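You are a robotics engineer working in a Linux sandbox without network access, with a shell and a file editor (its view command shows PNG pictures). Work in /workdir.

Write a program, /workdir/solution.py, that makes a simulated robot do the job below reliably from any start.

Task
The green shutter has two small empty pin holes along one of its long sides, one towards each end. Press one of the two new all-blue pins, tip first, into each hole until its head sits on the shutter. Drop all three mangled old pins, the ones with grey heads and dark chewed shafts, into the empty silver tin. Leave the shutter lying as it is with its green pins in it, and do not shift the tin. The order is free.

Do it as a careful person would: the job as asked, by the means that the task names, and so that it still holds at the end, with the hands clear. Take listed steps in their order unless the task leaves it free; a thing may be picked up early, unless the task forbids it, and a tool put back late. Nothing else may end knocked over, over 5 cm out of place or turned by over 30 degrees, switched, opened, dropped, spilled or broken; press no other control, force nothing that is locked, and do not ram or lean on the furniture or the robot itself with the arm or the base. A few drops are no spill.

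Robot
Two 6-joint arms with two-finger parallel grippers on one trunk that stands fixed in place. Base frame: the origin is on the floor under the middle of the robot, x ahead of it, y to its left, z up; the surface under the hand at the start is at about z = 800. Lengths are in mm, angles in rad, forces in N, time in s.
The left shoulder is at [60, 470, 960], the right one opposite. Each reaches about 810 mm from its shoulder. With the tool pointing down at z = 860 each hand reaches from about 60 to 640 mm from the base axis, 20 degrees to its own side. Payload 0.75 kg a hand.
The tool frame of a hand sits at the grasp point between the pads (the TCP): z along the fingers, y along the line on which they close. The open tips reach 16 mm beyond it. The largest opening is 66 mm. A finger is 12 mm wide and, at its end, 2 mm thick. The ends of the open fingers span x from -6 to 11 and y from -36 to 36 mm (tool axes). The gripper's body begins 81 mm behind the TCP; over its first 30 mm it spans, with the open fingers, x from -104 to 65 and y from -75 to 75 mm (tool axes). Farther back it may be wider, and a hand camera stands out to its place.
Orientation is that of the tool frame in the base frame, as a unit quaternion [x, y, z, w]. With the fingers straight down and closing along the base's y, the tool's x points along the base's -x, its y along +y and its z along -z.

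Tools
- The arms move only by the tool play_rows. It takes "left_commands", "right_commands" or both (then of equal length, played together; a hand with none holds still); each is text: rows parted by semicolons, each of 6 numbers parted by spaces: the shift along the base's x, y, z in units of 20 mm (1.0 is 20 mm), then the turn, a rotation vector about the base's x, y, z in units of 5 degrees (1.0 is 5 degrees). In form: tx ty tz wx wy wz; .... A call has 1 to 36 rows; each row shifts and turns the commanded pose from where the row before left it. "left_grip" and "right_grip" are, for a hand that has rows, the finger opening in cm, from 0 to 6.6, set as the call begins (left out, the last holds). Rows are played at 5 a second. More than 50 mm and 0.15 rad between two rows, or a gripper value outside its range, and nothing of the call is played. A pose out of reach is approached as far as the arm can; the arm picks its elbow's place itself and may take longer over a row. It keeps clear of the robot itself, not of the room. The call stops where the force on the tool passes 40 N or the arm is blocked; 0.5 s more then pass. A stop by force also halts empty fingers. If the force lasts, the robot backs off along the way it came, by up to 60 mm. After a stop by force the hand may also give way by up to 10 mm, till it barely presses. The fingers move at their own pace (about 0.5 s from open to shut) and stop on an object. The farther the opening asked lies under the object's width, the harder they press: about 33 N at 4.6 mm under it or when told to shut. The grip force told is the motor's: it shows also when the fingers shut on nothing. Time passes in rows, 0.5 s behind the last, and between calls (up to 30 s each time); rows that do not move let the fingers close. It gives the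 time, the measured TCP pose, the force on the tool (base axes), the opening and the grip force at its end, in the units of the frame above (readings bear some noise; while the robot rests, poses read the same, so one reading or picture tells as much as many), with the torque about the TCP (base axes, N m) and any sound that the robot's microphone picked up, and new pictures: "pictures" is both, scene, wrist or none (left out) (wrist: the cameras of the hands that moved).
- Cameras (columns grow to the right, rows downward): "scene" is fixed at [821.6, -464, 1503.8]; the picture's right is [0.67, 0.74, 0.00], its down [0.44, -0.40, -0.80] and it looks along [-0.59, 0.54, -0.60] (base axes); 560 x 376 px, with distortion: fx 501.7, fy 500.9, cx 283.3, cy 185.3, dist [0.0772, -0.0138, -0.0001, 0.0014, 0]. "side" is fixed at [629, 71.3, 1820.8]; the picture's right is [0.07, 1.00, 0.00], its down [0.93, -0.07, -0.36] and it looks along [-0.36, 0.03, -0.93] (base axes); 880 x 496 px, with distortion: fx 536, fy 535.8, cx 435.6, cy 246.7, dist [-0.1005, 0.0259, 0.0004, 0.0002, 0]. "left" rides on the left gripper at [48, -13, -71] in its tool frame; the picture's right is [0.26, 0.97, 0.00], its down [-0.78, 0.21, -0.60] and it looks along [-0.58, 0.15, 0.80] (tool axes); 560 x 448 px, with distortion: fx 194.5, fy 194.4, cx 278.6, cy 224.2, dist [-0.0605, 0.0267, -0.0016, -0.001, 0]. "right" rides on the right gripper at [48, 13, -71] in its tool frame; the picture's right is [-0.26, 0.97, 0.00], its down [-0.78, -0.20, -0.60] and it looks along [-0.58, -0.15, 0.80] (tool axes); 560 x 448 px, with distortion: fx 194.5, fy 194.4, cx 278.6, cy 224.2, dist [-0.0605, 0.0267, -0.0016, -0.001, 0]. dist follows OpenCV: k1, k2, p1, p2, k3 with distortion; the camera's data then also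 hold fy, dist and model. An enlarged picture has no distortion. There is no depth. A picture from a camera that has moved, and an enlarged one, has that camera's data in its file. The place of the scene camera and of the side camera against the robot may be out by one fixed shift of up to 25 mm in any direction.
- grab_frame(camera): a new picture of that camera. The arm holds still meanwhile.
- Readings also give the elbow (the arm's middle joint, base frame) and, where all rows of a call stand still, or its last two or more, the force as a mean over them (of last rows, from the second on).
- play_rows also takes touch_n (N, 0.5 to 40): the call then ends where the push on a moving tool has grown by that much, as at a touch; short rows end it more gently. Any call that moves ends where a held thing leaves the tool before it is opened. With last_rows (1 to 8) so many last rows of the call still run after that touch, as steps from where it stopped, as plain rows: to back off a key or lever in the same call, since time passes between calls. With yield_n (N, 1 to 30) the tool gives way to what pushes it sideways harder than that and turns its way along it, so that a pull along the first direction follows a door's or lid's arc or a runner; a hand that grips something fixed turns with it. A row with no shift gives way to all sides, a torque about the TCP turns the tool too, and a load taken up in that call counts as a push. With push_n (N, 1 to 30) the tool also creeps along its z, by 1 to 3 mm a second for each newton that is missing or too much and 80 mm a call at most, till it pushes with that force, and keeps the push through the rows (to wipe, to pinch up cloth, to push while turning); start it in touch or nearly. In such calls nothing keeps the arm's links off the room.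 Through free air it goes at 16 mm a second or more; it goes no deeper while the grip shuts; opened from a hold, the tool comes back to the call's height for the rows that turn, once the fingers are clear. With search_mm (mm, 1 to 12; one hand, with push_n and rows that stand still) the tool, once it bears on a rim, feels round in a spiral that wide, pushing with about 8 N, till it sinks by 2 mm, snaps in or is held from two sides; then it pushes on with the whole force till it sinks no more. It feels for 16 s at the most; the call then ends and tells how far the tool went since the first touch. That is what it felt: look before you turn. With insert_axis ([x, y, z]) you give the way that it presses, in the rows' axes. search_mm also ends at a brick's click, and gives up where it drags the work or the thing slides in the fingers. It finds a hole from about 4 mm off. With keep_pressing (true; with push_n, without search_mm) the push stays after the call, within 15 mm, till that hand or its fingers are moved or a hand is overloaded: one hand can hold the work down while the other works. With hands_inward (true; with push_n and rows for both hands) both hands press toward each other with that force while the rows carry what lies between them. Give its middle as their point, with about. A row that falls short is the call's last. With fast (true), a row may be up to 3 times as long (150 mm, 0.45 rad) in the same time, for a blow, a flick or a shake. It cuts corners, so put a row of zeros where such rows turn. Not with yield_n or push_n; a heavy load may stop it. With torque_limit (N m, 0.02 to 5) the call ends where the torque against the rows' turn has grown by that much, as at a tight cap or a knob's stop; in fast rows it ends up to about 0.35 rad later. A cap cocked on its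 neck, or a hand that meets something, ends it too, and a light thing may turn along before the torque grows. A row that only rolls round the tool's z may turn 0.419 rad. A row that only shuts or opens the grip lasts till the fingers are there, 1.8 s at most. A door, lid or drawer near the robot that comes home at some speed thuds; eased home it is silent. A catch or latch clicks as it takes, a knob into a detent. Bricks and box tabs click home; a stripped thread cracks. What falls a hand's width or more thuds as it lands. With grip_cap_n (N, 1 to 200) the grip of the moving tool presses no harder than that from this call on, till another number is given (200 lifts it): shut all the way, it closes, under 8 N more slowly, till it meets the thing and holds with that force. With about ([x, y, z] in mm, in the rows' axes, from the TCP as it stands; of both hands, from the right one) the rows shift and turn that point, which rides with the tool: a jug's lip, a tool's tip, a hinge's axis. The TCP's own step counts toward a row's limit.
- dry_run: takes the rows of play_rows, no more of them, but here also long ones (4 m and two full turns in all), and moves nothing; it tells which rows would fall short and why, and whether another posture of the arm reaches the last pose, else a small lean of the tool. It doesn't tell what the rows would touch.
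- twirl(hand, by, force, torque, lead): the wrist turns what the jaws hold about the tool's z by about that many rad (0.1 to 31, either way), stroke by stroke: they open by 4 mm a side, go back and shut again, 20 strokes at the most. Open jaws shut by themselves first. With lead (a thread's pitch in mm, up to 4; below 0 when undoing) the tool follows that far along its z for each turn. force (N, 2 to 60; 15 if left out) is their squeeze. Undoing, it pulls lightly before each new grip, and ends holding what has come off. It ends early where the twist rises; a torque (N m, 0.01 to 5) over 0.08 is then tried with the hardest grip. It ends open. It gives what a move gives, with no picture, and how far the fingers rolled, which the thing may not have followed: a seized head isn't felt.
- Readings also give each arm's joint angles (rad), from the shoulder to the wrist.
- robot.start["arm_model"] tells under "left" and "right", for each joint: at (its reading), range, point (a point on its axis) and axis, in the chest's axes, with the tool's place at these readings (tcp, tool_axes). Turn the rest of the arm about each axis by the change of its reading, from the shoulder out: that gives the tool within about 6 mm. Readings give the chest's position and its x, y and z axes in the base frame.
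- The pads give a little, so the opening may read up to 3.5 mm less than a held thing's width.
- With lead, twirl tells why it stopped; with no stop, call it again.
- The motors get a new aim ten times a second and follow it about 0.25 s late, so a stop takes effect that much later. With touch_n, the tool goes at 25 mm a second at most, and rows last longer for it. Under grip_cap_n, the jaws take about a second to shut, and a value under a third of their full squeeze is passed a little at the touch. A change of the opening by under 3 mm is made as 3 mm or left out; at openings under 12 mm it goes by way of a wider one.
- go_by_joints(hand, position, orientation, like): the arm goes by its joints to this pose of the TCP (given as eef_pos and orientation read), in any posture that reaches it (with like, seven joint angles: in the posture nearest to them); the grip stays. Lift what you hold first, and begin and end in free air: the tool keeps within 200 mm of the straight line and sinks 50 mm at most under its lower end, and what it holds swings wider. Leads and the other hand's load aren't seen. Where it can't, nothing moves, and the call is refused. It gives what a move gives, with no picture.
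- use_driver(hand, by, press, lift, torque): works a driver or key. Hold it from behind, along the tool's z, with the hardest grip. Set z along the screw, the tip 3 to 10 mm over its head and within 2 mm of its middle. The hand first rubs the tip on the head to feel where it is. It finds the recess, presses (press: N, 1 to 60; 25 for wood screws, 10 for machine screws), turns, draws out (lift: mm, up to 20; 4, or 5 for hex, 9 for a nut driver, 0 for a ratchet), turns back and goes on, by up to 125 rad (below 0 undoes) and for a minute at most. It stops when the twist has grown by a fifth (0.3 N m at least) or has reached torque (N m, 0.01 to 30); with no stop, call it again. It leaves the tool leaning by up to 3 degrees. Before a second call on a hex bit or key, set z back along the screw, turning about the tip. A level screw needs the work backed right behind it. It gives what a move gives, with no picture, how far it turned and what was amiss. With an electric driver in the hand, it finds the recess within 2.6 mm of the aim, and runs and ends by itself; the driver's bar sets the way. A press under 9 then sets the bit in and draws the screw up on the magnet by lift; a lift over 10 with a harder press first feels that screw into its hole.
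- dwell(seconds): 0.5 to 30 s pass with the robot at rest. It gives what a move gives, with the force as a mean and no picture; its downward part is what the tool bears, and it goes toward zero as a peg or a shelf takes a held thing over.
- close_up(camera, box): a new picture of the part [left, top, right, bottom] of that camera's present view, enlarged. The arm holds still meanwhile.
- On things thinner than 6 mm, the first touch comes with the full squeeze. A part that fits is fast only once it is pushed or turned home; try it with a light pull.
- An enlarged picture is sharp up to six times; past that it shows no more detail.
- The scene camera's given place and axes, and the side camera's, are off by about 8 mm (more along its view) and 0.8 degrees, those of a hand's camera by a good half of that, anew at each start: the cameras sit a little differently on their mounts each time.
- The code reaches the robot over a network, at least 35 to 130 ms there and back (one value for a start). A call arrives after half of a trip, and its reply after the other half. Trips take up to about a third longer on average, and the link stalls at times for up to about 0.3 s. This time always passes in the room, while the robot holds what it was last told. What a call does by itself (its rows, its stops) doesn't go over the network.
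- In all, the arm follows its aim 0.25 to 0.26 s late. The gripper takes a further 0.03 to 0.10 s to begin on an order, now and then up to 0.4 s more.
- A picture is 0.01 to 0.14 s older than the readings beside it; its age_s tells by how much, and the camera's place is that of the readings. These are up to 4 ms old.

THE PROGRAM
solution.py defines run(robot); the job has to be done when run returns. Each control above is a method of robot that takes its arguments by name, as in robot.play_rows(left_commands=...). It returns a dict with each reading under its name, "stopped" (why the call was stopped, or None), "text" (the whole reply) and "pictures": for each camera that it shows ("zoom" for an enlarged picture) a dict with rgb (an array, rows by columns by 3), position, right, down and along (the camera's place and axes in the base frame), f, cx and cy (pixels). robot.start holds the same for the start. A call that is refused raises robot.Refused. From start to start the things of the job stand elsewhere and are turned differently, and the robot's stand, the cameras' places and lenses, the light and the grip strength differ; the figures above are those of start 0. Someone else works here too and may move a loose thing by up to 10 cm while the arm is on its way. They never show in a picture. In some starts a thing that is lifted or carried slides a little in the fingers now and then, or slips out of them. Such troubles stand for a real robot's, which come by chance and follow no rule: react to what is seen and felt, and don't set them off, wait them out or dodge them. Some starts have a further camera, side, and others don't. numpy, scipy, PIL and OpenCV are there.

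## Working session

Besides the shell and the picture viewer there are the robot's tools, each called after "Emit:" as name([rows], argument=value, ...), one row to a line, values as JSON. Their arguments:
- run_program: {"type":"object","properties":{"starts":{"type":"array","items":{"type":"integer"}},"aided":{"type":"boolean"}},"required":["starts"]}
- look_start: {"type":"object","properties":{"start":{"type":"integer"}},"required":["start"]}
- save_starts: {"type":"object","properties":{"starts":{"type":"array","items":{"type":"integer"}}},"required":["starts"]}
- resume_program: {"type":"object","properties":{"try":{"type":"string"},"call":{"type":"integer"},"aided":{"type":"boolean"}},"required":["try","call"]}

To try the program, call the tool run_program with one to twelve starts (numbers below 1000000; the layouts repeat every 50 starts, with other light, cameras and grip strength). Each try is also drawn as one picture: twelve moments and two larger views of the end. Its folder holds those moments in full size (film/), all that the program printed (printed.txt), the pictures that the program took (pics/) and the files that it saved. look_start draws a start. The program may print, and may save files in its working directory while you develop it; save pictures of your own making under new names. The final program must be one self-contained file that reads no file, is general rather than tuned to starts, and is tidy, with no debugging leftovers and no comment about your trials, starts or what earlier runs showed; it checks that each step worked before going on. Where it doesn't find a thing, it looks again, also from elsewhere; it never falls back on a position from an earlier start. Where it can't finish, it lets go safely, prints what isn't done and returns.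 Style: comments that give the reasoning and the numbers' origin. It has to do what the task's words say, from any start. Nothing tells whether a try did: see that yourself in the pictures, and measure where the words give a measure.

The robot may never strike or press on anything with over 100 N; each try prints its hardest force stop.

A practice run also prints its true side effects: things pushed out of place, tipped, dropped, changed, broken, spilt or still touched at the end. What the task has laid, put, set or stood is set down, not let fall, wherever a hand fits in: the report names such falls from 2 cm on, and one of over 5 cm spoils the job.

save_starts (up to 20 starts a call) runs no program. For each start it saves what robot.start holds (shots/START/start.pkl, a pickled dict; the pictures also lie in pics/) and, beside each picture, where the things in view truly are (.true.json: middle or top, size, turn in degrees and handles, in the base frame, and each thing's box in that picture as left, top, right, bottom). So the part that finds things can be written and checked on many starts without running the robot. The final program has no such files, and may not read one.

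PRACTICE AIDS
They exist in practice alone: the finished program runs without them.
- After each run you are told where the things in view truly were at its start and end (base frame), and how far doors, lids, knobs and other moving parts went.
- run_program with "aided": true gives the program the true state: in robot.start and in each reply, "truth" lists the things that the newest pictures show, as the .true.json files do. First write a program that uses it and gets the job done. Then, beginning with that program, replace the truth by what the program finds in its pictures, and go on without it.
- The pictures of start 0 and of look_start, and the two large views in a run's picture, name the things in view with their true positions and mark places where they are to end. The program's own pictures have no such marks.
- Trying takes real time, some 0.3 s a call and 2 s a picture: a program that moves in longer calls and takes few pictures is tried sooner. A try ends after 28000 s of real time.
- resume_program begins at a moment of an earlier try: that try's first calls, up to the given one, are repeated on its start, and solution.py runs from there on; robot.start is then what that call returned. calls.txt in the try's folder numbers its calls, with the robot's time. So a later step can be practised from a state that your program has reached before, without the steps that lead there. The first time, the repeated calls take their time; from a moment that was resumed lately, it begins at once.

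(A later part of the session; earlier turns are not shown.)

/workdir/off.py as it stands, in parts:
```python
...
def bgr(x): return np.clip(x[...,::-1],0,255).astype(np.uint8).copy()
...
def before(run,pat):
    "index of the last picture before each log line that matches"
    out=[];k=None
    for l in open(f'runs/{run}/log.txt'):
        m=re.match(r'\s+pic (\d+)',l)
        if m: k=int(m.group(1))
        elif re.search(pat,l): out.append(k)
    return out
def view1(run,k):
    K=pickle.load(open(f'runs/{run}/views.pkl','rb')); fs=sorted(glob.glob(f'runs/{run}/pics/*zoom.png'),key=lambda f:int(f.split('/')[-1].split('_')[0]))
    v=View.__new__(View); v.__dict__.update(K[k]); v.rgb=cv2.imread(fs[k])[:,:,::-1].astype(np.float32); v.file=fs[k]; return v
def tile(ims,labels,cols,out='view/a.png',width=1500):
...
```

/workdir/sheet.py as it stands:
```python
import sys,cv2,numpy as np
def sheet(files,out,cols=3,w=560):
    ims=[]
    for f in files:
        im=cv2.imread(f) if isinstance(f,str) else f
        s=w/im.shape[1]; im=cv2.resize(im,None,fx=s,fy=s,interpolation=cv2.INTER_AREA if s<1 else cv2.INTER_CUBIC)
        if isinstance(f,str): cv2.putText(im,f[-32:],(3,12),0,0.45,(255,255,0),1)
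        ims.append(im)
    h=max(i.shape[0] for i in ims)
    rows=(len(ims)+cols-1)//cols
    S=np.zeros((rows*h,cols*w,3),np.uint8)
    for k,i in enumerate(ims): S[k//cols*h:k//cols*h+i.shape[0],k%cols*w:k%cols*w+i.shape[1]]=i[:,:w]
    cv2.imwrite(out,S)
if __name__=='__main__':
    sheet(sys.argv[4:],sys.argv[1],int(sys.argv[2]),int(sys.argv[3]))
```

```bash
cd /workdir && cat src/p3.py src/p4.py
```

```text
# ---------------------------------------------------------------- the arm

def box_points(xs, ys, zs, spacing=25):
    ticks = [np.linspace(low, high, int((high - low) / spacing) + 2) for low, high in (xs, ys, zs)]
    return np.stack(np.meshgrid(*ticks), axis=-1).reshape(-1, 3)


# The hand's outline in tool axes: finger rail, camera, the box opposite it, wrist, and the
# fingers, which widen from their tips, at the opening that takes a pin.
HAND = np.vstack([box_points((-32, 32), (-76, 76), (-105, -74)),
                  box_points((32, 68), (-25, 25), (-92, -66)),
                  box_points((-104, -32), (-28, 28), (-140, -96)),
                  box_points((-42, 42), (-42, 42), (-240, -105), 42),
                  box_points((-28, 28), (-38, 38), (-56, -44)),
                  box_points((-17, 17), (-32, 32), (-32, -30)),
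                  box_points((-13, 13), (-26, 26), (-17, -15))])
# The middle of that part of a hand camera's picture which the fingers leave free.
GAZE = unit([-0.12, 0, 1])


class Arm:
    """One arm with its camera. `p` and `R` are the pose as read, `aim_p` and `aim_R` as commanded."""

    def __init__(self, robot, name):
        start = robot.start
        self.robot, self.name, self.side = robot, name, 1 if name == "left" else -1
        self.chain = Chain(start["arm_model"][name], np.array(start["chest position"]),
                           np.array(start["chest axes"]))
        self.skew = np.eye(3)                               # the true tool axes in the read ones
        self.read(start)
        self.aim_p, self.aim_R = self.p, self.R
        self.lens = start["pictures"][name]
        self.eye = (self.lens["position"] - self.p) @ self.R    # the camera in tool axes
        self.eye_axes = np.array([self.lens[k] for k in ("right", "down", "along")]) @ self.R
        self.pin = self.grasp = None                        # the pin that it holds, and how
        self.sounds = ""
        self.parked = False

    def read(self, reply):
        name = self.name
        self.p = np.array(reply[name + "_eef_pos"], float)
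        self.R = Rotation.from_quat(reply[name + "_orientation"]).as_matrix() @ self.skew
        self.q = np.array(reply[name + "_joint angles"])[self.chain.used]
        self.force = np.array(reply.get(name + "_mean force", reply[name + "_force"]))
        self.gap = reply[name + "_finger_gap"]

    def point(self, in_tool):
        return self.p + np.asarray(in_tool, float) @ self.R.T

    def jacobian(self):
        return self.chain.forward(self.q)[2]

    def play(self, rows, grip=None):
        """Play rows of (shift, rotation vector); a stop resets the command to the pose read."""
        options = {} if grip is None else {self.name + "_grip": grip / 10}
        self.parked = False
        for first in range(0, len(rows), 36):
            part = np.array(rows[first:first + 36])
            units = part / ([20] * 3 + [5 * DEG] * 3)
            options[self.name + "_commands"] = ";".join(" ".join(f"{v:.5f}" for v in row) for row in units)
            try:
                reply = self.robot.play_rows(**options)
            except self.robot.Refused as refusal:
                raise Setback(str(refusal)) from refusal
            self.read(reply)
            self.sounds += str(reply.get("heard") or "")
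            for row in part:
                self.aim_p, self.aim_R = self.aim_p + row[:3], turn(row[3:]) @ self.aim_R
            log(self.name[0], "t%.1f n%d" % (reply["clock"], len(part)), "is", self.p, "lag", self.aim_p - self.p, rotvec(self.aim_R @ self.R.T) / DEG, "F", self.force, "gap", self.gap, (reply["stopped"] or "")[:120], reply.get("heard", ""))  #D
            if reply["stopped"]:
                self.aim_p, self.aim_R = self.p, self.R
                raise Setback(reply["stopped"])

    def step(self, shift, rotation=(0, 0, 0), pace=20, grip=None):
        """A straight move at `pace` mm a row, and a row of rest to come to a stand."""
        count = int(max(np.linalg.norm(shift) / pace, np.linalg.norm(rotation) / 0.1)) + 1
        self.play([np.r_[shift, rotation] / count] * count + [np.zeros(6)], grip)

    def grip(self, opening):
        self.play([np.zeros(6)] * 4, grip=opening)

    def settle(self, p, R, within=2.0, tries=4):
        """Bring the reading to a pose; the command has to lead it by the joints' friction."""
        for _ in range(tries):
            shift, rotation = p - self.p, rotvec(R @ self.R.T)
            if np.linalg.norm(shift) < within and np.linalg.norm(rotation) < 1.5 * DEG:
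                return
            self.step(shift, rotation, pace=12)

    def look(self, box):
        picture = self.robot.close_up(camera=self.name, box=[int(v) for v in box])["pictures"]["zoom"]
        view = View(picture, self)
        keep(self, view)  #D
        return view

    def frame(self, point, radius):
        """The part of the picture that holds a ball round a point; a sixth is as sharp as it gets."""
        rows, columns = self.lens["rgb"].shape[:2]
        wide = View(self.lens, self)
        uv = wide.pixel(point + radius * np.vstack([wide.axes, -wide.axes]))
        half = np.clip(np.max(np.ptp(uv, axis=0) / [columns, rows]) / 2, 1 / 12, 1 / 2) * np.array([columns, rows])
        middle = np.clip((uv.min(axis=0) + uv.max(axis=0)) / 2, half, [columns, rows] - half)
        return np.r_[middle - half, middle + half]

    def look_at(self, point, radius):
        return self.look(self.frame(point, radius))

    def place_to_see(self, point, R, distance):
        """Where the tool, turned as R, has a point in the middle of its free view."""
        return point - R @ (self.eye + distance * GAZE)

    def set_level(self, normal, point):
        """Correct the tool's tilt by a face that is level but was seen with this normal.
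        Returns the corrected place of a point seen with it."""
        righting = turn(np.cross(normal, Z))
        change = self.R.T @ righting @ self.R
        self.skew, self.R, self.aim_R = self.skew @ change, self.R @ change, self.aim_R @ change
        self.chain.tool = self.chain.tool @ change
        log("   skew", rotvec(self.skew) / DEG)  #D
        return self.p + righting @ (point - self.p)

    def reaches(self, *poses):
        return all(self.chain.inverse(p, R, spare=0.2) is not None for p, R in poses)

    def feel_down(self, point, lowest, row=(0, 0, -1, 0, 0, 0)):
        """Lower a point of the tool in steps of 2 mm till it bears on something (True) or is down
        at `lowest` (False). The arm also stalls in free air while it takes up its friction, but
        then the force reads no higher than while it sinks, which is 5 to 9 N."""
        heights, friction = [np.inf, self.point(point)[2]], 6.5
        while heights[-1] > lowest:
            self.play([np.array(row), np.array(row), np.zeros(6)])
            heights.append(self.point(point)[2])
            sunk, push = heights[-2] - heights[-1], self.force[2] - friction
            if (push > 2 and heights[-3] - heights[-1] < 1) or (push > 5 and sunk < 0.5) or push > 15:
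                return True
            if sunk > 1.5:
                friction = np.clip(self.force[2], friction, 9)
        return False

    def outline(self, p, R):
        ends = PAD + np.outer([-1, 1], self.grasp.axis() * PIN_LENGTH / 2) if self.grasp else PAD
        return p + np.vstack([HAND, FINGERTIP, ends]) @ R.T

    def travel(self, p, R, room, margin=25):
        """Go to a pose through free air, `margin` above all that is known to stand there.

        The tool turns as it would if the joints went evenly from posture to posture, which
        keeps the wrist off its limits. The way is straight in plan where the arm can do that.
        """
        start, goal = self.chain.inverse(self.aim_p, self.aim_R), self.chain.inverse(p, R)
        if goal is None:
            raise Setback("out of reach")
        start = self.q if start is None else start
        shares = np.linspace(0, 1, 25)
        swing = [self.chain.forward(start + s * (goal - start))[:2] for s in shares]
        straight = [(self.aim_p + s * (p - self.aim_p), axes) for s, (_, axes) in zip(shares, swing)]
        for way in (straight, swing):
            need = np.array([max(0, margin - room.clearance(self.outline(*pose))) for pose in way])
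            # Rise before an obstacle and sink only after the last one.
            need = ndimage.maximum_filter1d(need, 3)
            lift = np.minimum(np.maximum.accumulate(need), np.maximum.accumulate(need[::-1])[::-1])
            way = [(place + up * Z, axes) for (place, axes), up in zip(way, lift)]
            postures = [self.chain.inverse(*pose) for pose in way[1:]]
            if all(q is not None for q in postures) and np.abs(np.diff(postures, axis=0)).max() < 1:
                break
        else:
            raise Setback("no way there")
        way = [(self.aim_p, self.aim_R)] + way + [(p, R)]
        places, axes = np.array([pose[0] for pose in way]), [pose[1] for pose in way]
        turns = [rotvec(b @ a.T) for a, b in zip(axes, axes[1:])]
        # At most 30 mm and 0.11 rad a row; the rows are shorter at both ends.
        cost = np.maximum(np.linalg.norm(np.diff(places, axis=0), axis=1) / 20, np.linalg.norm(turns, axis=1) / 0.075)
        marks = np.r_[0, np.cumsum(cost + 1e-6)]
        s = np.linspace(0, 1, int(marks[-1]) + 3)
        at = np.interp((3 * s ** 2 - 2 * s ** 3) * marks[-1], marks, np.arange(len(way)))
        poses = []
        for x in at:
            k = min(int(x), len(turns) - 1)
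            poses.append((places[k] + (x - k) * (places[k + 1] - places[k]), turn((x - k) * turns[k]) @ axes[k]))
        rows = [np.r_[b[0] - a[0], rotvec(b[1] @ a[1].T)] for a, b in zip(poses, poses[1:])]
        self.play(rows + [np.zeros(6)])


# ---------------------------------------------------------------- the room and the choice of moves

OPENING = 32.0                  # clears a pin's head by 7 mm a side
GRASP_FROM_HEAD = 37.0          # nearer the head, the widening fingers would pinch its rim
NEW_PIN_LEANS = (35 * DEG, 31 * DEG)    # more would bring the hand's box down on other pins
OLD_PIN_LEANS = (20 * DEG, 35 * DEG, 10 * DEG, 28 * DEG, 0)
YAWS = np.array([0, 10, -10, 22, -22]) * DEG    # the rail passes the shutter by only 26 mm


class Room:
    """What is known of the worktop."""

    def __init__(self):
        self.holes = {}     # by the name of the arm on their side
        self.tin, self.tin_score = None, 0
        self.pins = []

    def middle(self):
        """y of the shutter's middle."""
        return np.mean([hole[1] for hole in self.holes.values()])

    def edge(self, y):
        """x of the shutter's near edge."""
        if len(self.holes) < 2:
            return -np.inf
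        left, right = self.holes["left"], self.holes["right"]
        return right[0] + (left[0] - right[0]) * (y - right[1]) / (left[1] - right[1]) - HOLE_TO_EDGE

    def clearance(self, points, but=None, margin=10):
        """Least height of points over what stands under them or within `margin` of there."""
        # The battens' ends stand out from under the shutter by 17 mm.
        beyond = points[:, 0] - self.edge(points[:, 1]) + margin
        height = np.select([beyond > 0, beyond > -12], [SHUTTER_TOP, SHUTTER_TOP - 25], TABLE)
        if self.tin is None:
            return (points[:, 2] - np.maximum(height, TIN_TOP)).min()
        radius = np.linalg.norm(level(points - self.tin), axis=1)
        height = np.maximum(height, TIN_TOP * (radius < TIN_OUTER + margin) - 50 * (radius < TIN_INNER - margin))
        for pin in self.pins:
            if pin is not but:
                near = (np.abs((points - pin.middle) @ pin.way) < PIN_LENGTH / 2 + margin) & (
                    np.abs((points - pin.middle) @ np.cross(Z, pin.way)) < HEAD_RADIUS + margin)
                height = np.maximum(height, near * (pin.floor + 2 * HEAD_RADIUS))
        return (points[:, 2] - height).min()

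    def note_tin(self, centre, score):
        """The clearest sighting counts. A whole rim scores 0.7, half of one 0.35, other things under 0.25."""
        log("   tin", centre, "%.2f" % score)  #D
        if score > max(0.28, self.tin_score) and centre[0] < self.edge(centre[1]):
            self.tin, self.tin_score = centre, score
            self.pins = [pin for pin in self.pins if self.may_lie(pin)]

    def may_lie(self, pin):
        """Whether a pin can be where it was seen, and isn't in the tin."""
        beyond = pin.middle[0] - self.edge(pin.middle[1])
        in_tin = self.tin is not None and np.linalg.norm(level(pin.middle - self.tin)) < TIN_OUTER
        return not in_tin and (beyond > -10 if pin.floor > TABLE else beyond < 40)

    def note_pins(self, pins):
        """Enter sightings; of two of the same pin the one from nearer by counts."""
        for pin in filter(self.may_lie, pins):
            same = [old for old in self.pins if np.linalg.norm(level(old.middle - pin.middle)) < 35]
            if all(pin.distance < old.distance for old in same):
                self.pins = [old for old in self.pins if old not in same] + [pin]


@dataclass
class Grasp:
    """A hold across a pin's shaft, with the camera towards its tip (sense 1) or its head (-1).
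    With a yaw the hand comes down turned, and the closing pads turn the pin square to them."""
    arm: Arm
    sense: int
    lean: float
    yaw: float

    def pose(self, pin):
        R = leaning(self.sense * turn(self.yaw * Z) @ pin.way, self.lean)
        return pin.at(GRASP_FROM_HEAD) - R @ PAD, R

    def squared(self):
        return replace(self, yaw=0)

    def axis(self):
        """The held pin's direction on the camera's side, in tool axes."""
        angle = self.lean + self.sense * PIN_SLOPE
        return np.array([np.cos(angle), 0, np.sin(angle)])

    def possible(self, pin, room):
        p, R = self.pose(pin)
        look = self.arm.place_to_see(pin.middle, R, 200)
        return (self.arm.reaches((p, R), (p + 50 * Z, R), (look, R))
                and min(room.clearance(place + HAND @ R.T, but=pin) for place in (p, look)) > 8)


def plan_drop(grasp, room):
    """The pose that hangs a pin, held so, best into the tin, as (merit, offset from the rim's
    centre, tool axes); None if the arm has none. Steep and deep is good."""
    arm, best = grasp.arm, None
    outward = bearing(room.tin - arm.chain.shoulder)
    for swing in np.arange(-90, 91, 15) * DEG:
        for pitch in np.arange(30, 76, 5) * DEG:
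            R = leaning(-compass(outward + swing), -pitch)
            steep = -(R @ grasp.axis())[2]
            for depth in (15, 10, 5, 0, -5):
                offset = -depth * Z - R @ PAD
                merit = 60 * min(steep, 0.95) + depth - 3 * abs(swing)
                if steep < 0.75 or (best and merit <= best[0]):
                    break
                if room.clearance(room.tin + offset + HAND @ R.T) > 10:
                    if arm.reaches((room.tin + offset, R), (room.tin + offset + 70 * Z, R),
                                   (arm.place_to_see(room.tin, R, 200), R)):
                        best = merit, offset, R
                    break
    return best


def holds_on(pin, arms, leans, senses, room):
    """The possible holds on a pin, the best first, each with the least yaw that it needs."""
    found = []
    for arm in arms:
        reach = np.linalg.norm(level(pin.middle - arm.chain.shoulder))
        for rank, lean in enumerate(leans):
            for sense in senses:
                turned = (Grasp(arm, sense, lean, yaw) for yaw in YAWS)
                grasp = next((grasp for grasp in turned if grasp.possible(pin, room)), None)
                if grasp:
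                    found.append((reach + 40 * rank - 10 * sense + 3 * abs(grasp.yaw) / DEG, grasp))
    return [grasp for _, grasp in sorted(found, key=lambda entry: entry[0])]


def grasps_for(pin, arms, room):
    """The holds from which one of these arms can finish with a pin. A new pin's tip has to be
    on the camera's side."""
    if pin.new:
        return holds_on(pin, arms, NEW_PIN_LEANS, (1,), room)
    return [grasp for grasp in holds_on(pin, arms, OLD_PIN_LEANS, (1, -1), room) if plan_drop(grasp, room)]


def free_places(pin, room):
    """Ways to lay a pin along the clear strip before the shutter, the nearest first."""
    places = []
    for y in np.arange(room.holes["right"][1] + 120, room.holes["left"][1] - 120, 20):
        middle = np.array([room.edge(y) - 100, y, TABLE + 7])
        patch = middle + box_points((-20, 20), (-50, 50), (0, 0), 10)
        if room.clearance(patch, but=pin) > 0 and np.linalg.norm(level(middle - room.tin)) > 120:
            places += [replace(pin, middle=middle, way=way, floor=TABLE, distance=np.inf) for way in (Y, -Y)]
    return sorted(places, key=lambda place: np.linalg.norm(place.middle - pin.middle))


def plan_relay(pin, arms, finishers, room):
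    """A hold on an awkward pin and a place to lay it from which it can be finished."""
    holds = holds_on(pin, arms, sorted(OLD_PIN_LEANS), (1, -1), room)
    for place in free_places(pin, room) if holds else []:
        grasp = next((grasp for grasp in holds if grasp.squared().possible(place, room)), None)
        if grasp and grasps_for(place, finishers, room):
            return grasp, place
    return None, None
```

```bash
cd /workdir && cat src/p5.py
```

```text
# ---------------------------------------------------------------- the steps of the job

DOWN = leaning(-X, 0)


def park(arm, room):
    """Up and out to the arm's own side, clear of the work and of the other arm."""
    if not arm.parked:
        arm.travel(np.array([260, 580 * arm.side, 1060.0]), DOWN, room)
        arm.parked = True


def hover(arm, room, point, R, distance):
    arm.travel(arm.place_to_see(point, R, distance), R, room)


def wide_views(arm):
    """The upper half of the camera's picture, which the fingers leave free, in two enlargements."""
    rows, columns = arm.lens["rgb"].shape[:2]
    return [arm.look([left * columns, 0, (left + 0.56) * columns, 0.56 * rows]) for left in (0, 0.44)]


def calibrate_eye(arm):
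    """Learn how the camera sits on its mount. Of pictures from several places the brightest
    counts in each pixel, which leaves the dark fingers and no dark line behind them."""
    box = arm.frame(arm.point(FINGERTIP), 42)
    view = arm.look(box)
    for shift in ([17, 0, 0], [11, -19 * arm.side, 0], [23, -13 * arm.side, 0], [15, -25 * arm.side, 0]):
        arm.step(np.array(shift, float))
        view.rgb = np.maximum(view.rgb, arm.look(box).rgb)
        eye = find_eye(view)
        if eye is not None:
            arm.eye = eye
            return


def measure_hole(arm, near, radius):
    """Centre and normal of the empty hole near a point, or None."""
    view = arm.look_at(near, radius)
    spots = find_holes(view, near, 2 * radius)
    # A hole that the pin partly covers isn't found as a spot, but can still be fitted.
    found = fit_hole(view, spots[0] if spots else near)
    # The readings are never 12 degrees out; such a spot is no hole in a level top.
    return found if found and found[1][2] > np.cos(12 * DEG) else None


def locate_hole(arm, room):
    """Find the hole on an arm's side, and learn by it how the tool is tilted."""
    arm.travel(np.array([400, 580 * arm.side, SHUTTER_TOP + 170]), DOWN, room)
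    calibrate_eye(arm)
    for x, y in ((440, 540), (440, 400), (440, 680), (540, 540), (350, 540), (540, 400), (540, 680)):
        above = np.array([x, y * arm.side, SHUTTER_TOP])
        arm.travel(above + 170 * Z, DOWN, room)
        for spot in [spot for view in wide_views(arm) for spot in find_holes(view, above, 280)]:
            # From the side, at 45 degrees, the hole's outline shows a tilt best.
            p = spot + [-15, -105 * arm.side, 110] - DOWN @ arm.eye
            if spot[1] * arm.side < 0 or not arm.reaches((p, DOWN)):
                continue
            arm.travel(p, DOWN, room)
            found = measure_hole(arm, spot, 45)
            found = found and measure_hole(arm, found[0], 18)
            if found and abs(found[0][2] - SHUTTER_TOP) < 25:
                room.holes[arm.name] = arm.set_level(found[1], found[0])
                log("HOLE", arm.name, room.holes[arm.name])  #D
                return
    raise Setback("no hole found")


def survey(arm, room, stations):
    """Look down from above these (distance before the shutter's edge, y) for pins and the tin."""
    for before, y in stations:
        target = np.array([room.edge(y) - before, y, TABLE if before > 0 else SHUTTER_TOP - 30])
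        if not arm.reaches((arm.place_to_see(target, DOWN, 330), DOWN)):
            continue
        hover(arm, room, target, DOWN, 330)
        for view in wide_views(arm):
            room.note_tin(*find_tin(view, view.position, 260))
            for floor in (TABLE, SHUTTER_TOP):
                room.note_pins(find_pins(view, view.position, 300, floor))


def locate_tin(arm, room, R):
    """Measure the tin afresh, with the tool turned as R. True if it stood where it was thought to."""
    hover(arm, room, room.tin, R, 200)
    view = arm.look_at(room.tin, 110)
    centre, score = find_tin(view, room.tin, 170)
    rim = fit_tin(view, centre) if score > 0.2 else None
    log("   tin", centre, "%.2f" % score, rim)  #D
    if rim is None or abs(rim[2] - TIN_TOP) > 25:
        y, room.tin, room.tin_score = room.tin[1], None, 0
        survey(arm, room, [(110, y + 70 * arm.side), (110, y - 70 * arm.side)])
        if room.tin is None:
            raise Setback("tin not seen")
        return False
    moved, room.tin = np.linalg.norm(rim - room.tin), rim
    return moved < 25


def check_hold(arm):
    """The shaft reads about 6.5 mm; empty fingers read 0, and the head over 12."""
    if not 2.5 < arm.gap < 10:
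        raise Setback("no pin's shaft in the fingers")


def touch_down(arm, floor):
    """Set the fingertips on a flat top, and take the pressure off again."""
    if not arm.feel_down(FINGERTIP, floor - 25):
        raise Setback("nothing under the fingers")
    arm.step(5 * Z)


def let_go(arm, opening, away):
    arm.grasp = arm.pin = None
    arm.grip(opening)
    arm.step(60 * away, pace=9)


def pick(grasp, pin, room):
    """Take a pin off the flat, looking at it twice on the way."""
    arm = grasp.arm
    for distance in (200, 150, 150, 150):
        hover(arm, room, pin.middle, grasp.pose(pin)[1], distance)
        view = arm.look_at(pin.middle, 0.55 * distance)
        seen = [other for other in find_pins(view, pin.middle, 160, pin.floor, least=0.3)
                if other.new == pin.new and room.may_lie(other)]
        room.pins.remove(pin)
        if not seen:
            raise Setback("pin not there")
        nearest = min(seen, key=lambda other: np.linalg.norm(other.middle - pin.middle))
        was, pin = pin, replace(fit_pin(view, nearest), tries=pin.tries)
        room.pins = [other for other in room.pins if np.linalg.norm(level(other.middle - pin.middle)) > 20] + [pin]
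        log("   fitted", pin.middle, bearing(pin.way) / DEG)  #D
        shift = np.linalg.norm(level(pin.middle - was.middle))
        if (shift > 25 or pin.way @ was.way < 0.95) and not grasp.possible(pin, room):
            raise Setback("pin has moved")
        if distance < 200 and shift < 10:
            break
    p, R = grasp.pose(pin)
    arm.step(p + 32 * Z - arm.aim_p, rotvec(R @ arm.aim_R.T), pace=12, grip=OPENING)
    arm.step(-16 * Z, pace=6)
    arm.settle(level(p) + arm.p[2] * Z, R, within=3, tries=2)
    touch_down(arm, pin.floor)
    log("   grasp error", (arm.p - p) @ R)  #D
    room.pins.remove(pin)
    arm.grasp, arm.pin = grasp.squared(), pin
    arm.grip(0)
    arm.step(55 * Z, pace=8)
    check_hold(arm)


def lay(arm, place, room):
    """Set the held pin down. One that has turned in the fingers turns back on the flat."""
    p, R = arm.grasp.pose(place)
    arm.travel(p + 60 * Z, R, room)
    arm.step(-25 * Z, pace=8)
    touch_down(arm, place.floor)
    let_go(arm, OPENING, Z)
    room.pins.append(place)


def drop_in_tin(arm, room):
    """Hang the held pin into the tin and open the fingers."""
    for _ in range(4):
        plan = plan_drop(arm.grasp, room)
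        if plan is None:
            raise Setback("tin out of reach")
        _, offset, R = plan
        log("   drop", plan[0], offset, R[:, 2] * 10)  #D
        if locate_tin(arm, room, R):
            break
    else:
        raise Setback("tin not seen twice in one place")
    p = room.tin + offset
    arm.step(p + 60 * Z - arm.p, pace=12)
    arm.settle(p + 55 * Z, R, within=4, tries=2)
    check_hold(arm)
    arm.step(p - arm.p, pace=8)
    arm.settle(p, R, within=4, tries=1)
    check_hold(arm)
    let_go(arm, 26, Z)      # wide enough for the head to pass


class Insertion:
    """Sets the held new pin into a hole.

    The pin's end is blunt and has 0.4 mm of play, while the joints stick and slip by about
    1 mm. So the pin comes down leaning, with the low edge of its end dipping into the hole,
    and a roll of the wrist, the finest move there is, draws it on to the hole's far wall and
    stands it up. It leans against the pads, since it would pivot between them the other way.
    """

    LEAN = 15 * DEG
    SHORT = 2.4         # how far before the hole's centre the tip comes down

    def __init__(self, arm, room):
        self.arm, self.room = arm, room
        self.tip = PAD + (PIN_LENGTH - GRASP_FROM_HEAD) * arm.grasp.axis()
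        self.creep = 0.9    # how far ahead of its aim the tip comes to bear; learnt on the way
        self.hole = room.holes[self.arm.name]
        for angle in (45, 55, 35, 65, 75):
            self.ahead = compass(-self.arm.side * angle * DEG)
            self.sweep = -self.arm.side * np.cross(Z, self.ahead)    # towards the shutter's edge
            poses = [self.pose(height * Z, lean) for height in (-25, 55) for lean in (0, self.LEAN)]
            if self.arm.reaches(*poses):
                break
        self.axes = np.array([self.sweep, self.ahead, Z])

    def pose(self, offset, lean):
        """The tool's pose with the tip at an offset from the hole and the pin's top leaning
        the way of the sweep."""
        axis = unit(self.tip - PAD)
        R = leaning(-self.ahead, np.arctan2(axis[2], axis[0]) - np.pi / 2)
        R = turn(np.cross(R @ axis, -Z)) @ R
        R = turn(R[:, 2] * -lean / (np.cross(R[:, 2], R @ axis) @ self.sweep)) @ R
        return self.hole + offset - R @ self.tip, R

    def offset(self):
        """The tip's place from the hole's centre: along the sweep, ahead and up."""
        return self.axes @ (self.arm.point(self.tip) - self.hole)

    def moves_tip(self, row):
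        """How a small row moves the tip: along the sweep, ahead and up."""
        return self.axes @ (row[:3] + np.cross(row[3:], self.arm.R @ self.tip))

    def shoulder_row(self):
        """1 mm down by the shoulder alone, so that the other joints stay stuck where they are."""
        row = self.arm.jacobian()[:, 1]
        return row / -self.moves_tip(row)[2]

    def roll_row(self):
        """1 mm along the sweep by the wrist's roll alone."""
        row = np.r_[0, 0, 0, self.arm.R[:, 2]]
        return row / self.moves_tip(row)[0]

    def landing(self):
        """Where along the sweep the tip would come down from here, and how far ahead of the
        hole's centre the roll would then take it."""
        at = self.offset()
        at += max(at[2] - 1, 0) * self.moves_tip(self.shoulder_row())
        return at[0], at[1] - at[0] * self.moves_tip(self.roll_row())[1]

    def see_tip(self):
        tip = find_tip(self.arm.look_at(self.arm.point(self.tip), 20), self.tip)
        log("   tip", tip)  #D
        if tip is None:
            raise Setback("pin askew in the fingers")
        return tip

    def take_tip(self, tip):
        """Go on with this tip, unless the pin has slid or turned so far that the hand would
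        meet the shutter or leave its reach."""
        self.tip, free = tip, tip - PAD
        if not (24 < np.linalg.norm(free) < 56 and 22 * DEG < np.arctan2(free[2], free[0]) < 62 * DEG):
            raise Setback("pin askew in the fingers")

    def approach(self):
        """Come over the hole, and see how the pin has stood the carrying. The readings' tilt may
        differ by 7 degrees from that in the last posture, so the hole is kept well off the pin."""
        arm = self.arm
        for height, ahead, radius in ((55, 0, 45), (90, 20, 90), (130, 50, 130)):
            arm.travel(*self.pose(height * Z + ahead * self.ahead, 0), self.room)
            check_hold(arm)
            found = measure_hole(arm, self.hole, radius)
            found = found and measure_hole(arm, found[0], 18)
            if found:
                self.hole = arm.set_level(found[1], found[0])
                self.take_tip(self.see_tip())
                return
        raise Setback("hole not seen")

    def gauge(self):
        """Stand the tip on the shutter beside the hole. It then lies in the plane that the hole's
        outline gives, which fixes its distance from the camera on the hole's own scale.
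        Returns by how much that has corrected the tip."""
        arm = self.arm
        p, R = self.pose(22 * Z - 11 * self.sweep, 0)
        arm.step(p - arm.p, rotvec(R @ arm.R.T), pace=8)
        arm.settle(level(p) + arm.p[2] * Z, R, within=4, tries=1)
        arm.step((12 - self.offset()[2]) * Z, pace=4)
        if not arm.feel_down(self.tip, self.hole[2] - 16, self.shoulder_row()):
            raise Setback("nothing under the tip")
        found = measure_hole(arm, self.hole, 20)
        log("   gauge", self.offset(), found)  #D
        if found is None:
            raise Setback("hole not seen")
        self.hole = arm.set_level(found[1], found[0])
        # The end's middle stays about 0.3 mm up, as the pin is never quite upright.
        plane, up = (self.hole + 0.3 * Z - arm.p) @ arm.R - arm.eye, arm.R[2]
        self.lift(self.offset()[2] + 5)
        sight, was = self.see_tip() - arm.eye, self.tip
        self.take_tip(arm.eye + sight * (plane @ up) / (sight @ up))
        log("   gauged tip", self.tip, "hole", self.hole, self.offset())  #D
        return np.linalg.norm(self.tip - was)

    def lift(self, height):
        """Raise the tip by the shoulder alone. In a straight lift the lighter joints would go
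        first and drag the shutter, which slides under some 7 N."""
        for _ in range(16):
            if self.offset()[2] > height:
                return
            self.arm.play([-2 * self.shoulder_row()] * 2 + [np.zeros(6)])

    def see_hole(self):
        found = measure_hole(self.arm, self.hole, 12)
        log("   hole again", found and self.axes @ (found[0] - self.hole))  #D
        if found:
            self.hole = found[0]

    def aim(self, bias):
        """Hang the leaning pin some 4 mm over where it is to come down."""
        arm = self.arm
        p, R = self.pose(-self.SHORT * self.sweep + max(self.offset()[2], 6) * Z, self.LEAN)
        arm.step(p - arm.p, rotvec(R @ arm.R.T), pace=5)
        self.see_hole()
        for _ in range(20):
            (along, ahead), height = self.landing(), self.offset()[2]
            error = np.array([along + self.SHORT, ahead - bias])
            log("   hover", self.offset(), "error", error)  #D
            if abs(error[0]) < 1 and abs(error[1]) < 0.45 and height < 6:
                return
            sink = min(height - 4, 4) if abs(height - 4) > 1.5 else 0
            arm.step(-np.r_[0.8 * error, sink] @ self.axes)

    def land(self, bias):
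        """Set the pin on the hole's rim so that the sweep will pass `bias` ahead of the centre.
        A landing costs the shutter nothing, so it is repeated till the picture shows a good one."""
        for last in (False, False, False, False, True):
            self.aim(bias - self.creep)
            self.arm.feel_down(self.tip, self.hole[2] - 4, self.shoulder_row())
            self.see_hole()
            along, ahead = self.landing()
            log("LANDED", self.arm.name, self.offset(), "miss %.2f creep %.2f" % (ahead, self.creep))  #D
            self.creep += 0.5 * np.clip(ahead - bias, -1.5, 1.5)
            if last or self.offset()[2] < -1.5 or (abs(ahead - bias) < 0.7 and -4.5 < along < 0):
                return
            self.lift(3)

    def attempt(self, bias):
        """One try at the hole. True if the pin went in."""
        arm = self.arm
        self.land(bias)
        down = self.offset(); land = self.landing()  #D
        arm.play([self.roll_row() * (2 - self.offset()[0]) / 8] * 8 + [np.zeros(6)])
        swept = self.offset()  #D
        upright = rotvec(self.pose(0 * Z, 0)[1] @ arm.R.T)
        shift = (np.eye(3) - turn(upright)) @ arm.R @ self.tip - 1.5 * self.sweep - 2.5 * Z
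        arm.play([np.r_[shift, upright] / 8] * 8 + [np.zeros(6)])
        up = self.offset()  #D
        if self.offset()[2] < -1.5:
            arm.feel_down(self.tip, self.hole[2] - 23)
        log("ATTEMPT", arm.name, "bias", bias, "miss %.2f" % land[1], "down", down, "swept", swept, "up", up, "end", self.offset())  #D
        return self.offset()[2] < -7

    def run(self):
        """Returns the hole's place once the pin stands in it and the hand is clear."""
        self.approach()
        for biases in ((-0.3, -1.0, 0.4), (-0.3, -1.6, 1.0)):
            # A tip that was far off means that the pin stood askew on its edge.
            if self.gauge() > 5:
                self.gauge()
            for bias in biases:
                if self.attempt(bias):
                    self.arm.step(2 * Z)
                    let_go(self.arm, OPENING, -self.arm.R[:, 2])
                    return self.hole
                self.lift(4)
                if np.linalg.norm(self.see_tip() - self.tip) > 0.7:
                    break
        raise Setback("pin would not go in")


def see_head(arm, room):
    """The head of the pin in this arm's hole, seen from 125 mm; None if there is none."""
    hole = room.holes[arm.name]
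    arm.travel(arm.place_to_see(hole, DOWN, 220), DOWN, room, margin=PIN_LENGTH + 10)
    head = find_head(arm.look_at(hole, 45), hole)
    log("   head", head)  #D
    if head is not None:
        hover(arm, room, head, DOWN, 125)
        head = find_head(arm.look_at(head, 25), head - 3 * Z)
        log("   head", head)  #D
    return head


def press(arm, head):
    """Push a pin home with the shut fingertips, with up to 35 N; push fits take 30 N at most.
    True if it was heard to snap in."""
    p = head - DOWN @ FINGERTIP
    arm.sounds = ""
    arm.step(p + 32 * Z - arm.p, pace=10, grip=0)
    arm.step(p + 14 * Z - arm.p, pace=6)
    arm.settle(level(p) + arm.p[2] * Z, DOWN, tries=3)
    arm.feel_down(FINGERTIP, SHUTTER_TOP - 20)
    log("   on head", arm.point(FINGERTIP) - head)  #D
    for _ in range(30):
        snapped = "snap" in arm.sounds or "click" in arm.sounds
        if arm.force[2] > (24 if snapped else 33):
            break
        arm.step(-3 * Z, pace=2)
    log("PRESSED", snapped, arm.point(FINGERTIP) - head)  #D
    arm.step((arm.p[2] - arm.aim_p[2] + 50) * Z, pace=8)
    return snapped


# ---------------------------------------------------------------- the job

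class Job:
    """Works in rounds: look for what is left, and deal with all that is found."""

    # Stations of a search as (distance before the shutter's edge, distance from its middle): the
    # strip where the pins lie; for a pin that has strayed, its other parts and the shutter's top.
    STRIP = [(95, 360), (95, 100)]
    WIDER = [(130, 560), (60, 240), (130, -20), (-110, 200), (-110, 480)]
    WIDEST = [(40, 640), (40, 440), (160, 300), (20, 60), (-200, 60), (-200, 400)]
    ROUNDS = (STRIP, STRIP, WIDER, STRIP, WIDEST, STRIP, WIDER, WIDEST, STRIP)

    def __init__(self, robot):
        self.room = Room()
        self.arms = [Arm(robot, name) for name in ("left", "right")]
        self.arm = self.arms[0]     # the one at work
        self.dropped = 0
        self.filled, self.seated = set(), set()     # holes, by the arms on their sides

    def use(self, arm):
        """Make an arm the one at work, with the other out of its way."""
        for self.arm in self.arms:
            if self.arm is not arm:
                park(self.arm, self.room)
        self.arm = arm
        return arm

    def guarded(self, step, *arguments):
        """Take a step; after a setback, get the hand free again."""
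        for _ in range(4):
            try:
                return step(*arguments)
            except Setback as setback:
                log("SETBACK", setback)  #D
                step, arguments = self.recover, ()

    def recover(self):
        """Lift the hand clear and lay down what it still holds, so that it can be taken anew."""
        arm, room = self.arm, self.room
        arm.step(max(TIN_TOP + 70 - arm.p[2], 50) * Z, pace=8)
        if arm.pin and arm.gap > 1.5:
            places = (place for place in free_places(arm.pin, room) if arm.grasp.possible(place, room))
            lay(arm, next(places, arm.pin), room)
        arm.pin = arm.grasp = None

    def find_hole(self, arm):
        self.use(arm).grip(66)
        locate_hole(arm, self.room)

    def search(self, arm, stations):
        survey(self.use(arm), self.room, [(before, self.room.middle() + arm.side * y) for before, y in stations])

    def handle(self, pin, variant):
        """Finish with a pin, or else lay it where that can be done."""
        room = self.room
        finishers = [arm for arm in self.arms if not (pin.new and arm in self.filled)]
        grasps = grasps_for(pin, finishers, room)
        if not grasps:
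            grasp, place = plan_relay(pin, self.arms, finishers, room)
            log("RELAY", pin.middle, grasp and (grasp.arm.name, grasp.sense, grasp.lean / DEG, grasp.yaw / DEG, place.middle))  #D
            if grasp:
                self.use(grasp.arm)
                pick(grasp, pin, room)
                lay(grasp.arm, place, room)
            return
        grasp = grasps[variant % len(grasps)]
        arm = self.use(grasp.arm)
        log("PIN", pin.middle, bool(pin.new), arm.name, grasp.sense, grasp.lean / DEG, grasp.yaw / DEG)  #D
        pick(grasp, pin, room)
        if pin.new:
            self.filled.add(arm)    # even if the pin gets lost: it may have dropped into the hole
            room.holes[arm.name] = Insertion(arm, room).run()
        else:
            drop_in_tin(arm, room)
            self.dropped += 1

    def seat(self, arm):
        for _ in range(2):
            head = see_head(self.use(arm), self.room)
            if head is None:
                self.filled.discard(arm)
                return
            if press(arm, head):
                self.seated.add(arm)
                return

    def seat_all(self):
        for arm in self.filled - self.seated:
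            self.guarded(self.seat, arm)

    def work(self):
        room = self.room
        for count, stations in enumerate(self.ROUNDS):
            self.seat_all()
            for arm in self.arms:
                if arm not in self.filled:
                    self.guarded(self.find_hole, arm)
            if len(room.holes) < 2:
                continue
            room.pins = []
            for arm in sorted(self.arms, key=lambda arm: arm.parked):
                self.guarded(self.search, arm, stations)
            log("ROOM", count, room.tin, [(pin.middle, round(bearing(pin.way) / DEG), bool(pin.new)) for pin in room.pins])  #D
            if not self.undone():
                return
            while room.tin is not None and any(pin.tries < 3 for pin in room.pins):
                # The old pins go first, as they would be in the hand's way at the new ones.
                pin = min(room.pins, key=lambda pin: (pin.tries, pin.new, pin.middle[1] * -self.arm.side))
                pin.tries += 1
                self.guarded(self.handle, pin, (count + pin.tries - 1) // 2)
                if pin.new:
                    self.seat_all()

    def undone(self):
        left = max(3 - self.dropped, sum(not pin.new for pin in self.room.pins))
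        return ([f"{left} of the old pins not known to be in the tin"] * (left > 0)
                + [f"the {arm.name} pin was not heard to snap in" if arm in self.filled
                   else f"no pin in the {arm.name} hole" for arm in self.arms if arm not in self.seated])


def run(robot):
    job = Job(robot)
    job.work()
    for job.arm in job.arms:
        job.guarded(park, job.arm, job.room)
    for item in job.undone():
        print("Not done:", item)
    log("END", job.undone())  #D
```

```bash
cd /workdir && cat off.py summ.py src/dev.py; ls runs | tail -12; python3 summ.py 021_start6 'SETBACK|HOLE|PIN|ROOM|RELAY|PRESSED|END|ATTEMPT' 200 | head -50
```

```text
import pickle,glob,time,sys
from sheet import sheet
exec(open('src/p1.py').read()+open('src/p2.py').read())
np.set_printoptions(precision=1, suppress=True, linewidth=220)
def log(*a): pass
def views(run):
    K=pickle.load(open(f'runs/{run}/views.pkl','rb')); fs=sorted(glob.glob(f'runs/{run}/pics/*zoom.png'),key=lambda f:int(f.split('/')[-1].split('_')[0])); out=[]
    for k,f in zip(K,fs):
        v=View.__new__(View); v.__dict__.update(k); v.rgb=cv2.imread(f)[:,:,::-1].astype(np.float32); v.file=f; out.append(v)
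    return out
def bgr(x): return np.clip(x[...,::-1],0,255).astype(np.uint8).copy()
import re
def before(run,pat):
    "index of the last picture before each log line that matches"
    out=[];k=None
    for l in open(f'runs/{run}/log.txt'):
        m=re.match(r'\s+pic (\d+)',l)
        if m: k=int(m.group(1))
        elif re.search(pat,l): out.append(k)
    return out
def view1(run,k):
    K=pickle.load(open(f'runs/{run}/views.pkl','rb')); fs=sorted(glob.glob(f'runs/{run}/pics/*zoom.png'),key=lambda f:int(f.split('/')[-1].split('_')[0]))
    v=View.__new__(View); v.__dict__.update(K[k]); v.rgb=cv2.imread(fs[k])[:,:,::-1].astype(np.float32); v.file=fs[k]; return v
def tile(ims,labels,cols,out='view/a.png',width=1500):
    w=width//cols; h=int(w*0.8); T=[]
    for im,l in zip(ims,labels):
        s=min(w/im.shape[1],h/im.shape[0]); r=cv2.resize(im,None,fx=s,fy=s,interpolation=cv2.INTER_AREA)[:h,:w]
        t=np.zeros((h,w,3),np.uint8); t[:r.shape[0],:r.shape[1]]=r if r.ndim==3 else r[...,None]
        cv2.putText(t,str(l),(4,16),0,0.5,(255,255,255),1,cv2.LINE_AA); T.append(t)
    while len(T)%cols: T.append(np.zeros((h,w,3),np.uint8))
    cv2.imwrite(out,np.vstack([np.hstack(T[i:i+cols]) for i in range(0,len(T),cols)]))
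import sys,glob,re
for d in sorted(glob.glob('runs/%s_*'%sys.argv[1]),key=lambda d:int(d.split('start')[-1].split('_')[0])):
    try: L=open(d+'/log.txt').read().splitlines()
    except: print(d,'no log'); continue
    pat=sys.argv[2] if len(sys.argv)>2 else '^(SETBACK|END|RELAY|ATTEMPT|PRESSED)'
    t=[l for l in L if re.match(r'[lr] t',l)]
    print('==',d[5:],t[-1].split()[1] if t else '')
    for l in L:
        if re.search(pat,l): print('  ',re.sub(r' +',' ',l.replace('array',''))[:int(sys.argv[3]) if len(sys.argv)>3 else 150])

import pickle
np.set_printoptions(precision=1, suppress=True, linewidth=220)
LOGF = open("log.txt", "w")
KEPT = []
def log(*a): print(*a, file=LOGF, flush=True)
def keep(arm, view):
    KEPT.append(dict(name=arm.name, p=arm.p, R=arm.R, gap=arm.gap, eye=arm.eye, position=view.position, axes=view.axes, focal=view.focal, centre=view.centre))
    log("   pic", len(KEPT) - 1)
    pickle.dump(KEPT, open("views.pkl", "wb"))
def true(arm, name=None):
    t = arm.robot.grab_frame(camera=arm.name).get("truth", [])
    return [(x["name"][:7], x.get("centre"), x.get("tilt"), x.get("yaw")) for x in t if name is None or name in x["name"]]
020_start2
020_start3
020_start4
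020_start5
021_start1
021_start10
021_start3
021_start5
021_start6
021_start7
021_start8
021_start9
```

```bash
cd /workdir && for s in 6 9; do grep -E '^(SETBACK|HOLE|PIN|ROOM|RELAY|PRESSED|END|ATTEMPT)' runs/021_start$s/log.txt | sed 's/array//g; s/  */ /g' | cut -c1-220 | head -24; echo; done; grep -n -m1 -B40 'SETBACK hole not' runs/021_start6/log.txt | cut -c1-200
```

```text
HOLE left [430.8 697. 886.1]
HOLE right [ 437.3 -397.5 887.7]
ROOM 0 [316.6 180.2 874. ] [(([ 310.3, -237.5, 807. ]), -92, True), (([309.3, -48.5, 807. ]), 92, False), (([314., 547., 807.]), 92, True), (([336.6, 40.2, 807. ]), 92, False), (([311.6, 383.2, 807. ]), 96, False)]
PIN [311.6 383.2 807. ] False left 1 20.0 0.0
PIN [336.6 40.2 807. ] False right 1 20.0 -22.0
SETBACK pin has moved
PIN [309.3 -48.5 807. ] False right 1 20.0 0.0
PIN [ 310.3 -237.5 807. ] True right 1 35.0 0.0
SETBACK hole not seen
PIN [314. 547. 807.] True left 1 35.0 -10.0
SETBACK hole not seen
PIN [311.5 55.6 817.5] False left -1 20.0 0.0
PIN [311.7 542.5 807. ] True left 1 35.0 0.0
SETBACK hole not seen
PIN [ 316.4 -237.5 807. ] True right 1 35.0 0.0
SETBACK hole not seen
PIN [ 316.4 -237.5 807. ] True right 1 31.0 0.0
SETBACK hole not seen
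PIN [311.7 542.5 807. ] True left 1 31.0 0.0
SETBACK hole not seen
HOLE left [431. 697.5 886.5]
HOLE right [ 438.2 -396.9 886.7]
ROOM 1 [315.3 181.7 874. ] [(([ 319.5, -227.2, 807. ]), 92, True), (([310.1, 550.9, 807. ]), 88, True)]
PIN [310.1 550.9 807. ] True left 1 35.0 0.0

HOLE left [433.5 647.4 886.7]
HOLE right [ 443.5 -449.4 885.6]
ROOM 0 [314.5 190.3 874. ] [(([ 316.1, -291.2, 807. ]), -88, True), (([ 303.1, -104.2, 807. ]), 96, False), (([313.5, 491.2, 807. ]), 88, True), (([314.5, -18.7, 807. ]), 92, False), (([303.5, 326.3, 807. ]), 92, False)]
PIN [303.5 326.3 807. ] False left -1 20.0 0.0
PIN [314.5 -18.7 807. ] False right 1 20.0 0.0
PIN [ 303.1 -104.2 807. ] False right 1 20.0 0.0
PIN [ 316.1 -291.2 807. ] True right 1 35.0 0.0
SETBACK hole not seen
PIN [313.5 491.2 807. ] True left 1 35.0 0.0
SETBACK hole not seen
PIN [314.9 490.6 807. ] True left 1 35.0 0.0
SETBACK hole not seen
PIN [ 322. -289.4 807. ] True right 1 35.0 0.0
SETBACK hole not seen
PIN [ 322. -289.4 807. ] True right 1 31.0 0.0
SETBACK hole not seen
PIN [314.9 490.6 807. ] True left 1 31.0 0.0
SETBACK hole not seen
HOLE left [433.2 647.8 886.8]
HOLE right [ 444.1 -449. 886.1]
ROOM 1 [314. 187.9 874. ] [(([ 332.3, -279.6, 807. ]), 88, True), (([320.1, 492.4, 807. ]), 92, True)]
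PIN [320.1 492.4 807. ] True left 1 35.0 -10.0
SETBACK hole not seen
PIN [ 332.3 -279.6 807. ] True right 1 35.0 -10.0

158-   pic 25
159-   pin [ 314.3 -237.5  808. ] -88 score 0.70 blue 1.21 ground 0.44
160-   fitted [ 313.6 -235.2  811.3] -89.20774937920605
161-r t176.0 n5 is [ 319.8 -168.6  853.3] lag [4.8 2.9 4.3] [ 1.3 -2.3  0.9] F [10.8 18.5 -3.5] gap 25.8  
162-   pic 26
163-   pin [ 311.6 -237.2  808. ] -92 score 0.67 blue 1.31 ground 0.43
164-   fitted [ 312.3 -234.8  809.6] -88.95938283740938
165-r t178.3 n7 is [ 307.8 -228.9  850.4] lag [4.4 1.7 0.7] [ 1.4 -2.4  1. ] F [ 9.1 14.6 -4.8] gap 31.8  
166-r t179.7 n4 is [ 309.4 -227.3  844.2] lag [ 2.8  0.1 -9.1] [-0.1 -1.7  0.7] F [3.3 6.1 4.2] gap 31.8  
167-r t180.7 n2 is [ 313.  -228.   843.4] lag [ 2.   0.8 -8.3] [ 0.  -1.9  0.8] F [4.7 7.4 2.6] gap 31.8  
168-r t181.9 n3 is [ 312.8 -228.2  842.5] lag [ 2.2  1.  -9.4] [-0.  -1.8  1. ] F [5.2 7.1 3.1] gap 31.8  
169-r t183.2 n3 is [ 312.9 -227.8  841.8] lag [  2.1   0.6 -10.7] [-0.2 -1.6  0.8] F [3.2 4.5 4.7] gap 31.8  
170-r t184.4 n3 is [ 313.4 -227.4  840.5] lag [  1.6   0.2 -11.4] [-0.4 -1.5  0.8] F [1.8 3.5 5.8] gap 31.8  
171-r t185.6 n3 is [ 313.1 -227.6  838.1] lag [  1.9   0.4 -11. ] [-0.3 -1.5  0.8] F [-0.5  0.3  5.5] gap 31.8  
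172-r t186.8 n3 is [ 313.1 -227.5  836.4] lag [  1.9   0.3 -11.3] [-0.6 -1.5  0.9] F [3.  3.6 5.3] gap 31.8  
173-r t188.1 n3 is [ 313.2 -227.5  835. ] lag [  1.8   0.3 -11.9] [-0.6 -1.5  0.9] F [3.  2.9 5.4] gap 31.8  
174-r t189.3 n3 is [ 312.8 -227.9  832.5] lag [  2.2   0.7 -11.4] [-0.3 -1.5  0.8] F [0.9 0.  5.5] gap 31.8  
175-r t190.5 n3 is [ 312.8 -227.8  830.6] lag [  2.2   0.6 -11.5] [-0.3 -1.5  0.8] F [1.2 0.5 6. ] gap 31.8  
176-r t191.7 n3 is [ 313.  -227.7  829.1] lag [  2.    0.5 -12. ] [-0.3 -1.5  0.8] F [1.3 1.3 4.6] gap 31.8  
177-r t192.9 n3 is [ 312.5 -228.3  826.2] lag [  2.5   1.1 -11.1] [-0.3 -1.5  0.8] F [3.4 6.2 4.6] gap 31.8  
178-r t194.2 n3 is [ 312.4 -228.3  824.1] lag [  2.6   1.1 -11. ] [-0.4 -1.5  0.8] F [1.7 2.2 4.6] gap 31.8  
179-r t195.4 n3 is [ 312.3 -228.   822.5] lag [  2.7   0.8 -11.4] [-0.4 -1.6  0.8] F [1.4 1.7 5.2] gap 31.8  
180-r t196.6 n3 is [ 312.3 -228.2  820.3] lag [  2.7   1.  -11.2] [-0.4 -1.6  0.8] F [0.8 1.7 5.9] gap 31.8  
181-r t197.8 n3 is [ 312.5 -228.1  819.3] lag [  2.5   0.9 -12.2] [-0.4 -1.5  0.8] F [1.3 2.  6. ] gap 31.8  
182-r t199.1 n3 is [ 312.2 -228.4  816.4] lag [  2.8   1.2 -11.3] [-0.3 -1.5  0.8] F [-0.7  0.3  4.5] gap 31.8  
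183-r t200.3 n3 is [ 312.  -228.5  813.8] lag [  3.    1.3 -10.7] [-0.2 -1.6  0.8] F [-0.6 -0.6  5. ] gap 31.8  
184-r t201.5 n3 is [ 312.2 -228.2  812.7] lag [  2.8   1.  -11.6] [-0.2 -1.6  0.9] F [0.  0.6 6.5] gap 31.7  
185-r t202.8 n3 is [ 312.4 -228.2  812.5] lag [  2.6   1.  -13.4] [-0.2 -1.4  0.9] F [-0.4  2.4 10.3] gap 31.4  
186-r t204.1 n3 is [ 312.6 -228.2  812.4] lag [  2.4   1.  -15.3] [-0.2 -1.2  1.1] F [ 0.2  5.8 14.4] gap 31.1  
187-r t205.1 n2 is [ 312.4 -228.2  812.4] lag [  2.6   1.  -10.3] [-0.2 -1.2  1.1] F [0.1 1.9 7.7] gap 31.4  
188-   grasp error [-3.  -0.2  6. ]
189-r t206.7 n4 is [ 313.6 -228.5  812. ] lag [ 1.4  1.3 -9.9] [-0.2 -1.   0.7] F [5.7 9.  6.8] gap 6.7  
190-r t208.9 n8 is [ 309.3 -233.4  854.3] lag [5.7 6.2 2.8] [ 1.3 -2.3  0.7] F [ 0.3 -1.2 -9.2] gap 6.7  
191-r t215.4 n29 is [ 429.8 -404.   991.8] lag [ 1.2  0.2 -2.8] [-1.1 -1.8 -1.3] F [14.5 -2.4  0.1] gap 6.7  
192-   pic 27
193-r t217.2 n5 is [ 442.2 -391.2 1020.4] lag [2.9 1.6 3.6] [-1.2 -2.5 -0.8] F [ -0.5  -0.2 -11.2] gap 6.7  
194-   pic 28
195-   hole [ 560.3 -292.7  887.7] 0.60 0.079
196-r t219.1 n5 is [ 463.7 -371.  1068.1] lag [ 2.7  2.6 -4.1] [-0.8 -1.3 -0.8] F [-10.3   1.9  -7.6] gap 6.7  
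197-   pic 29
198:SETBACK hole not seen
```

```bash
cd /workdir && cat > t7.py <<'E'
from off import *
ims=[];L=[]
for run in ('021_start6','021_start9','021_start7'):
    k=before(run,'SETBACK hole not')[0]
    for j in (k-2,k-1,k):
        v=view1(run,j); ims.append(bgr(v.rgb)); L.append(f'{run} {j}')
tile(ims,L,3)
E
python3 t7.py
```

```text
(no output)
```

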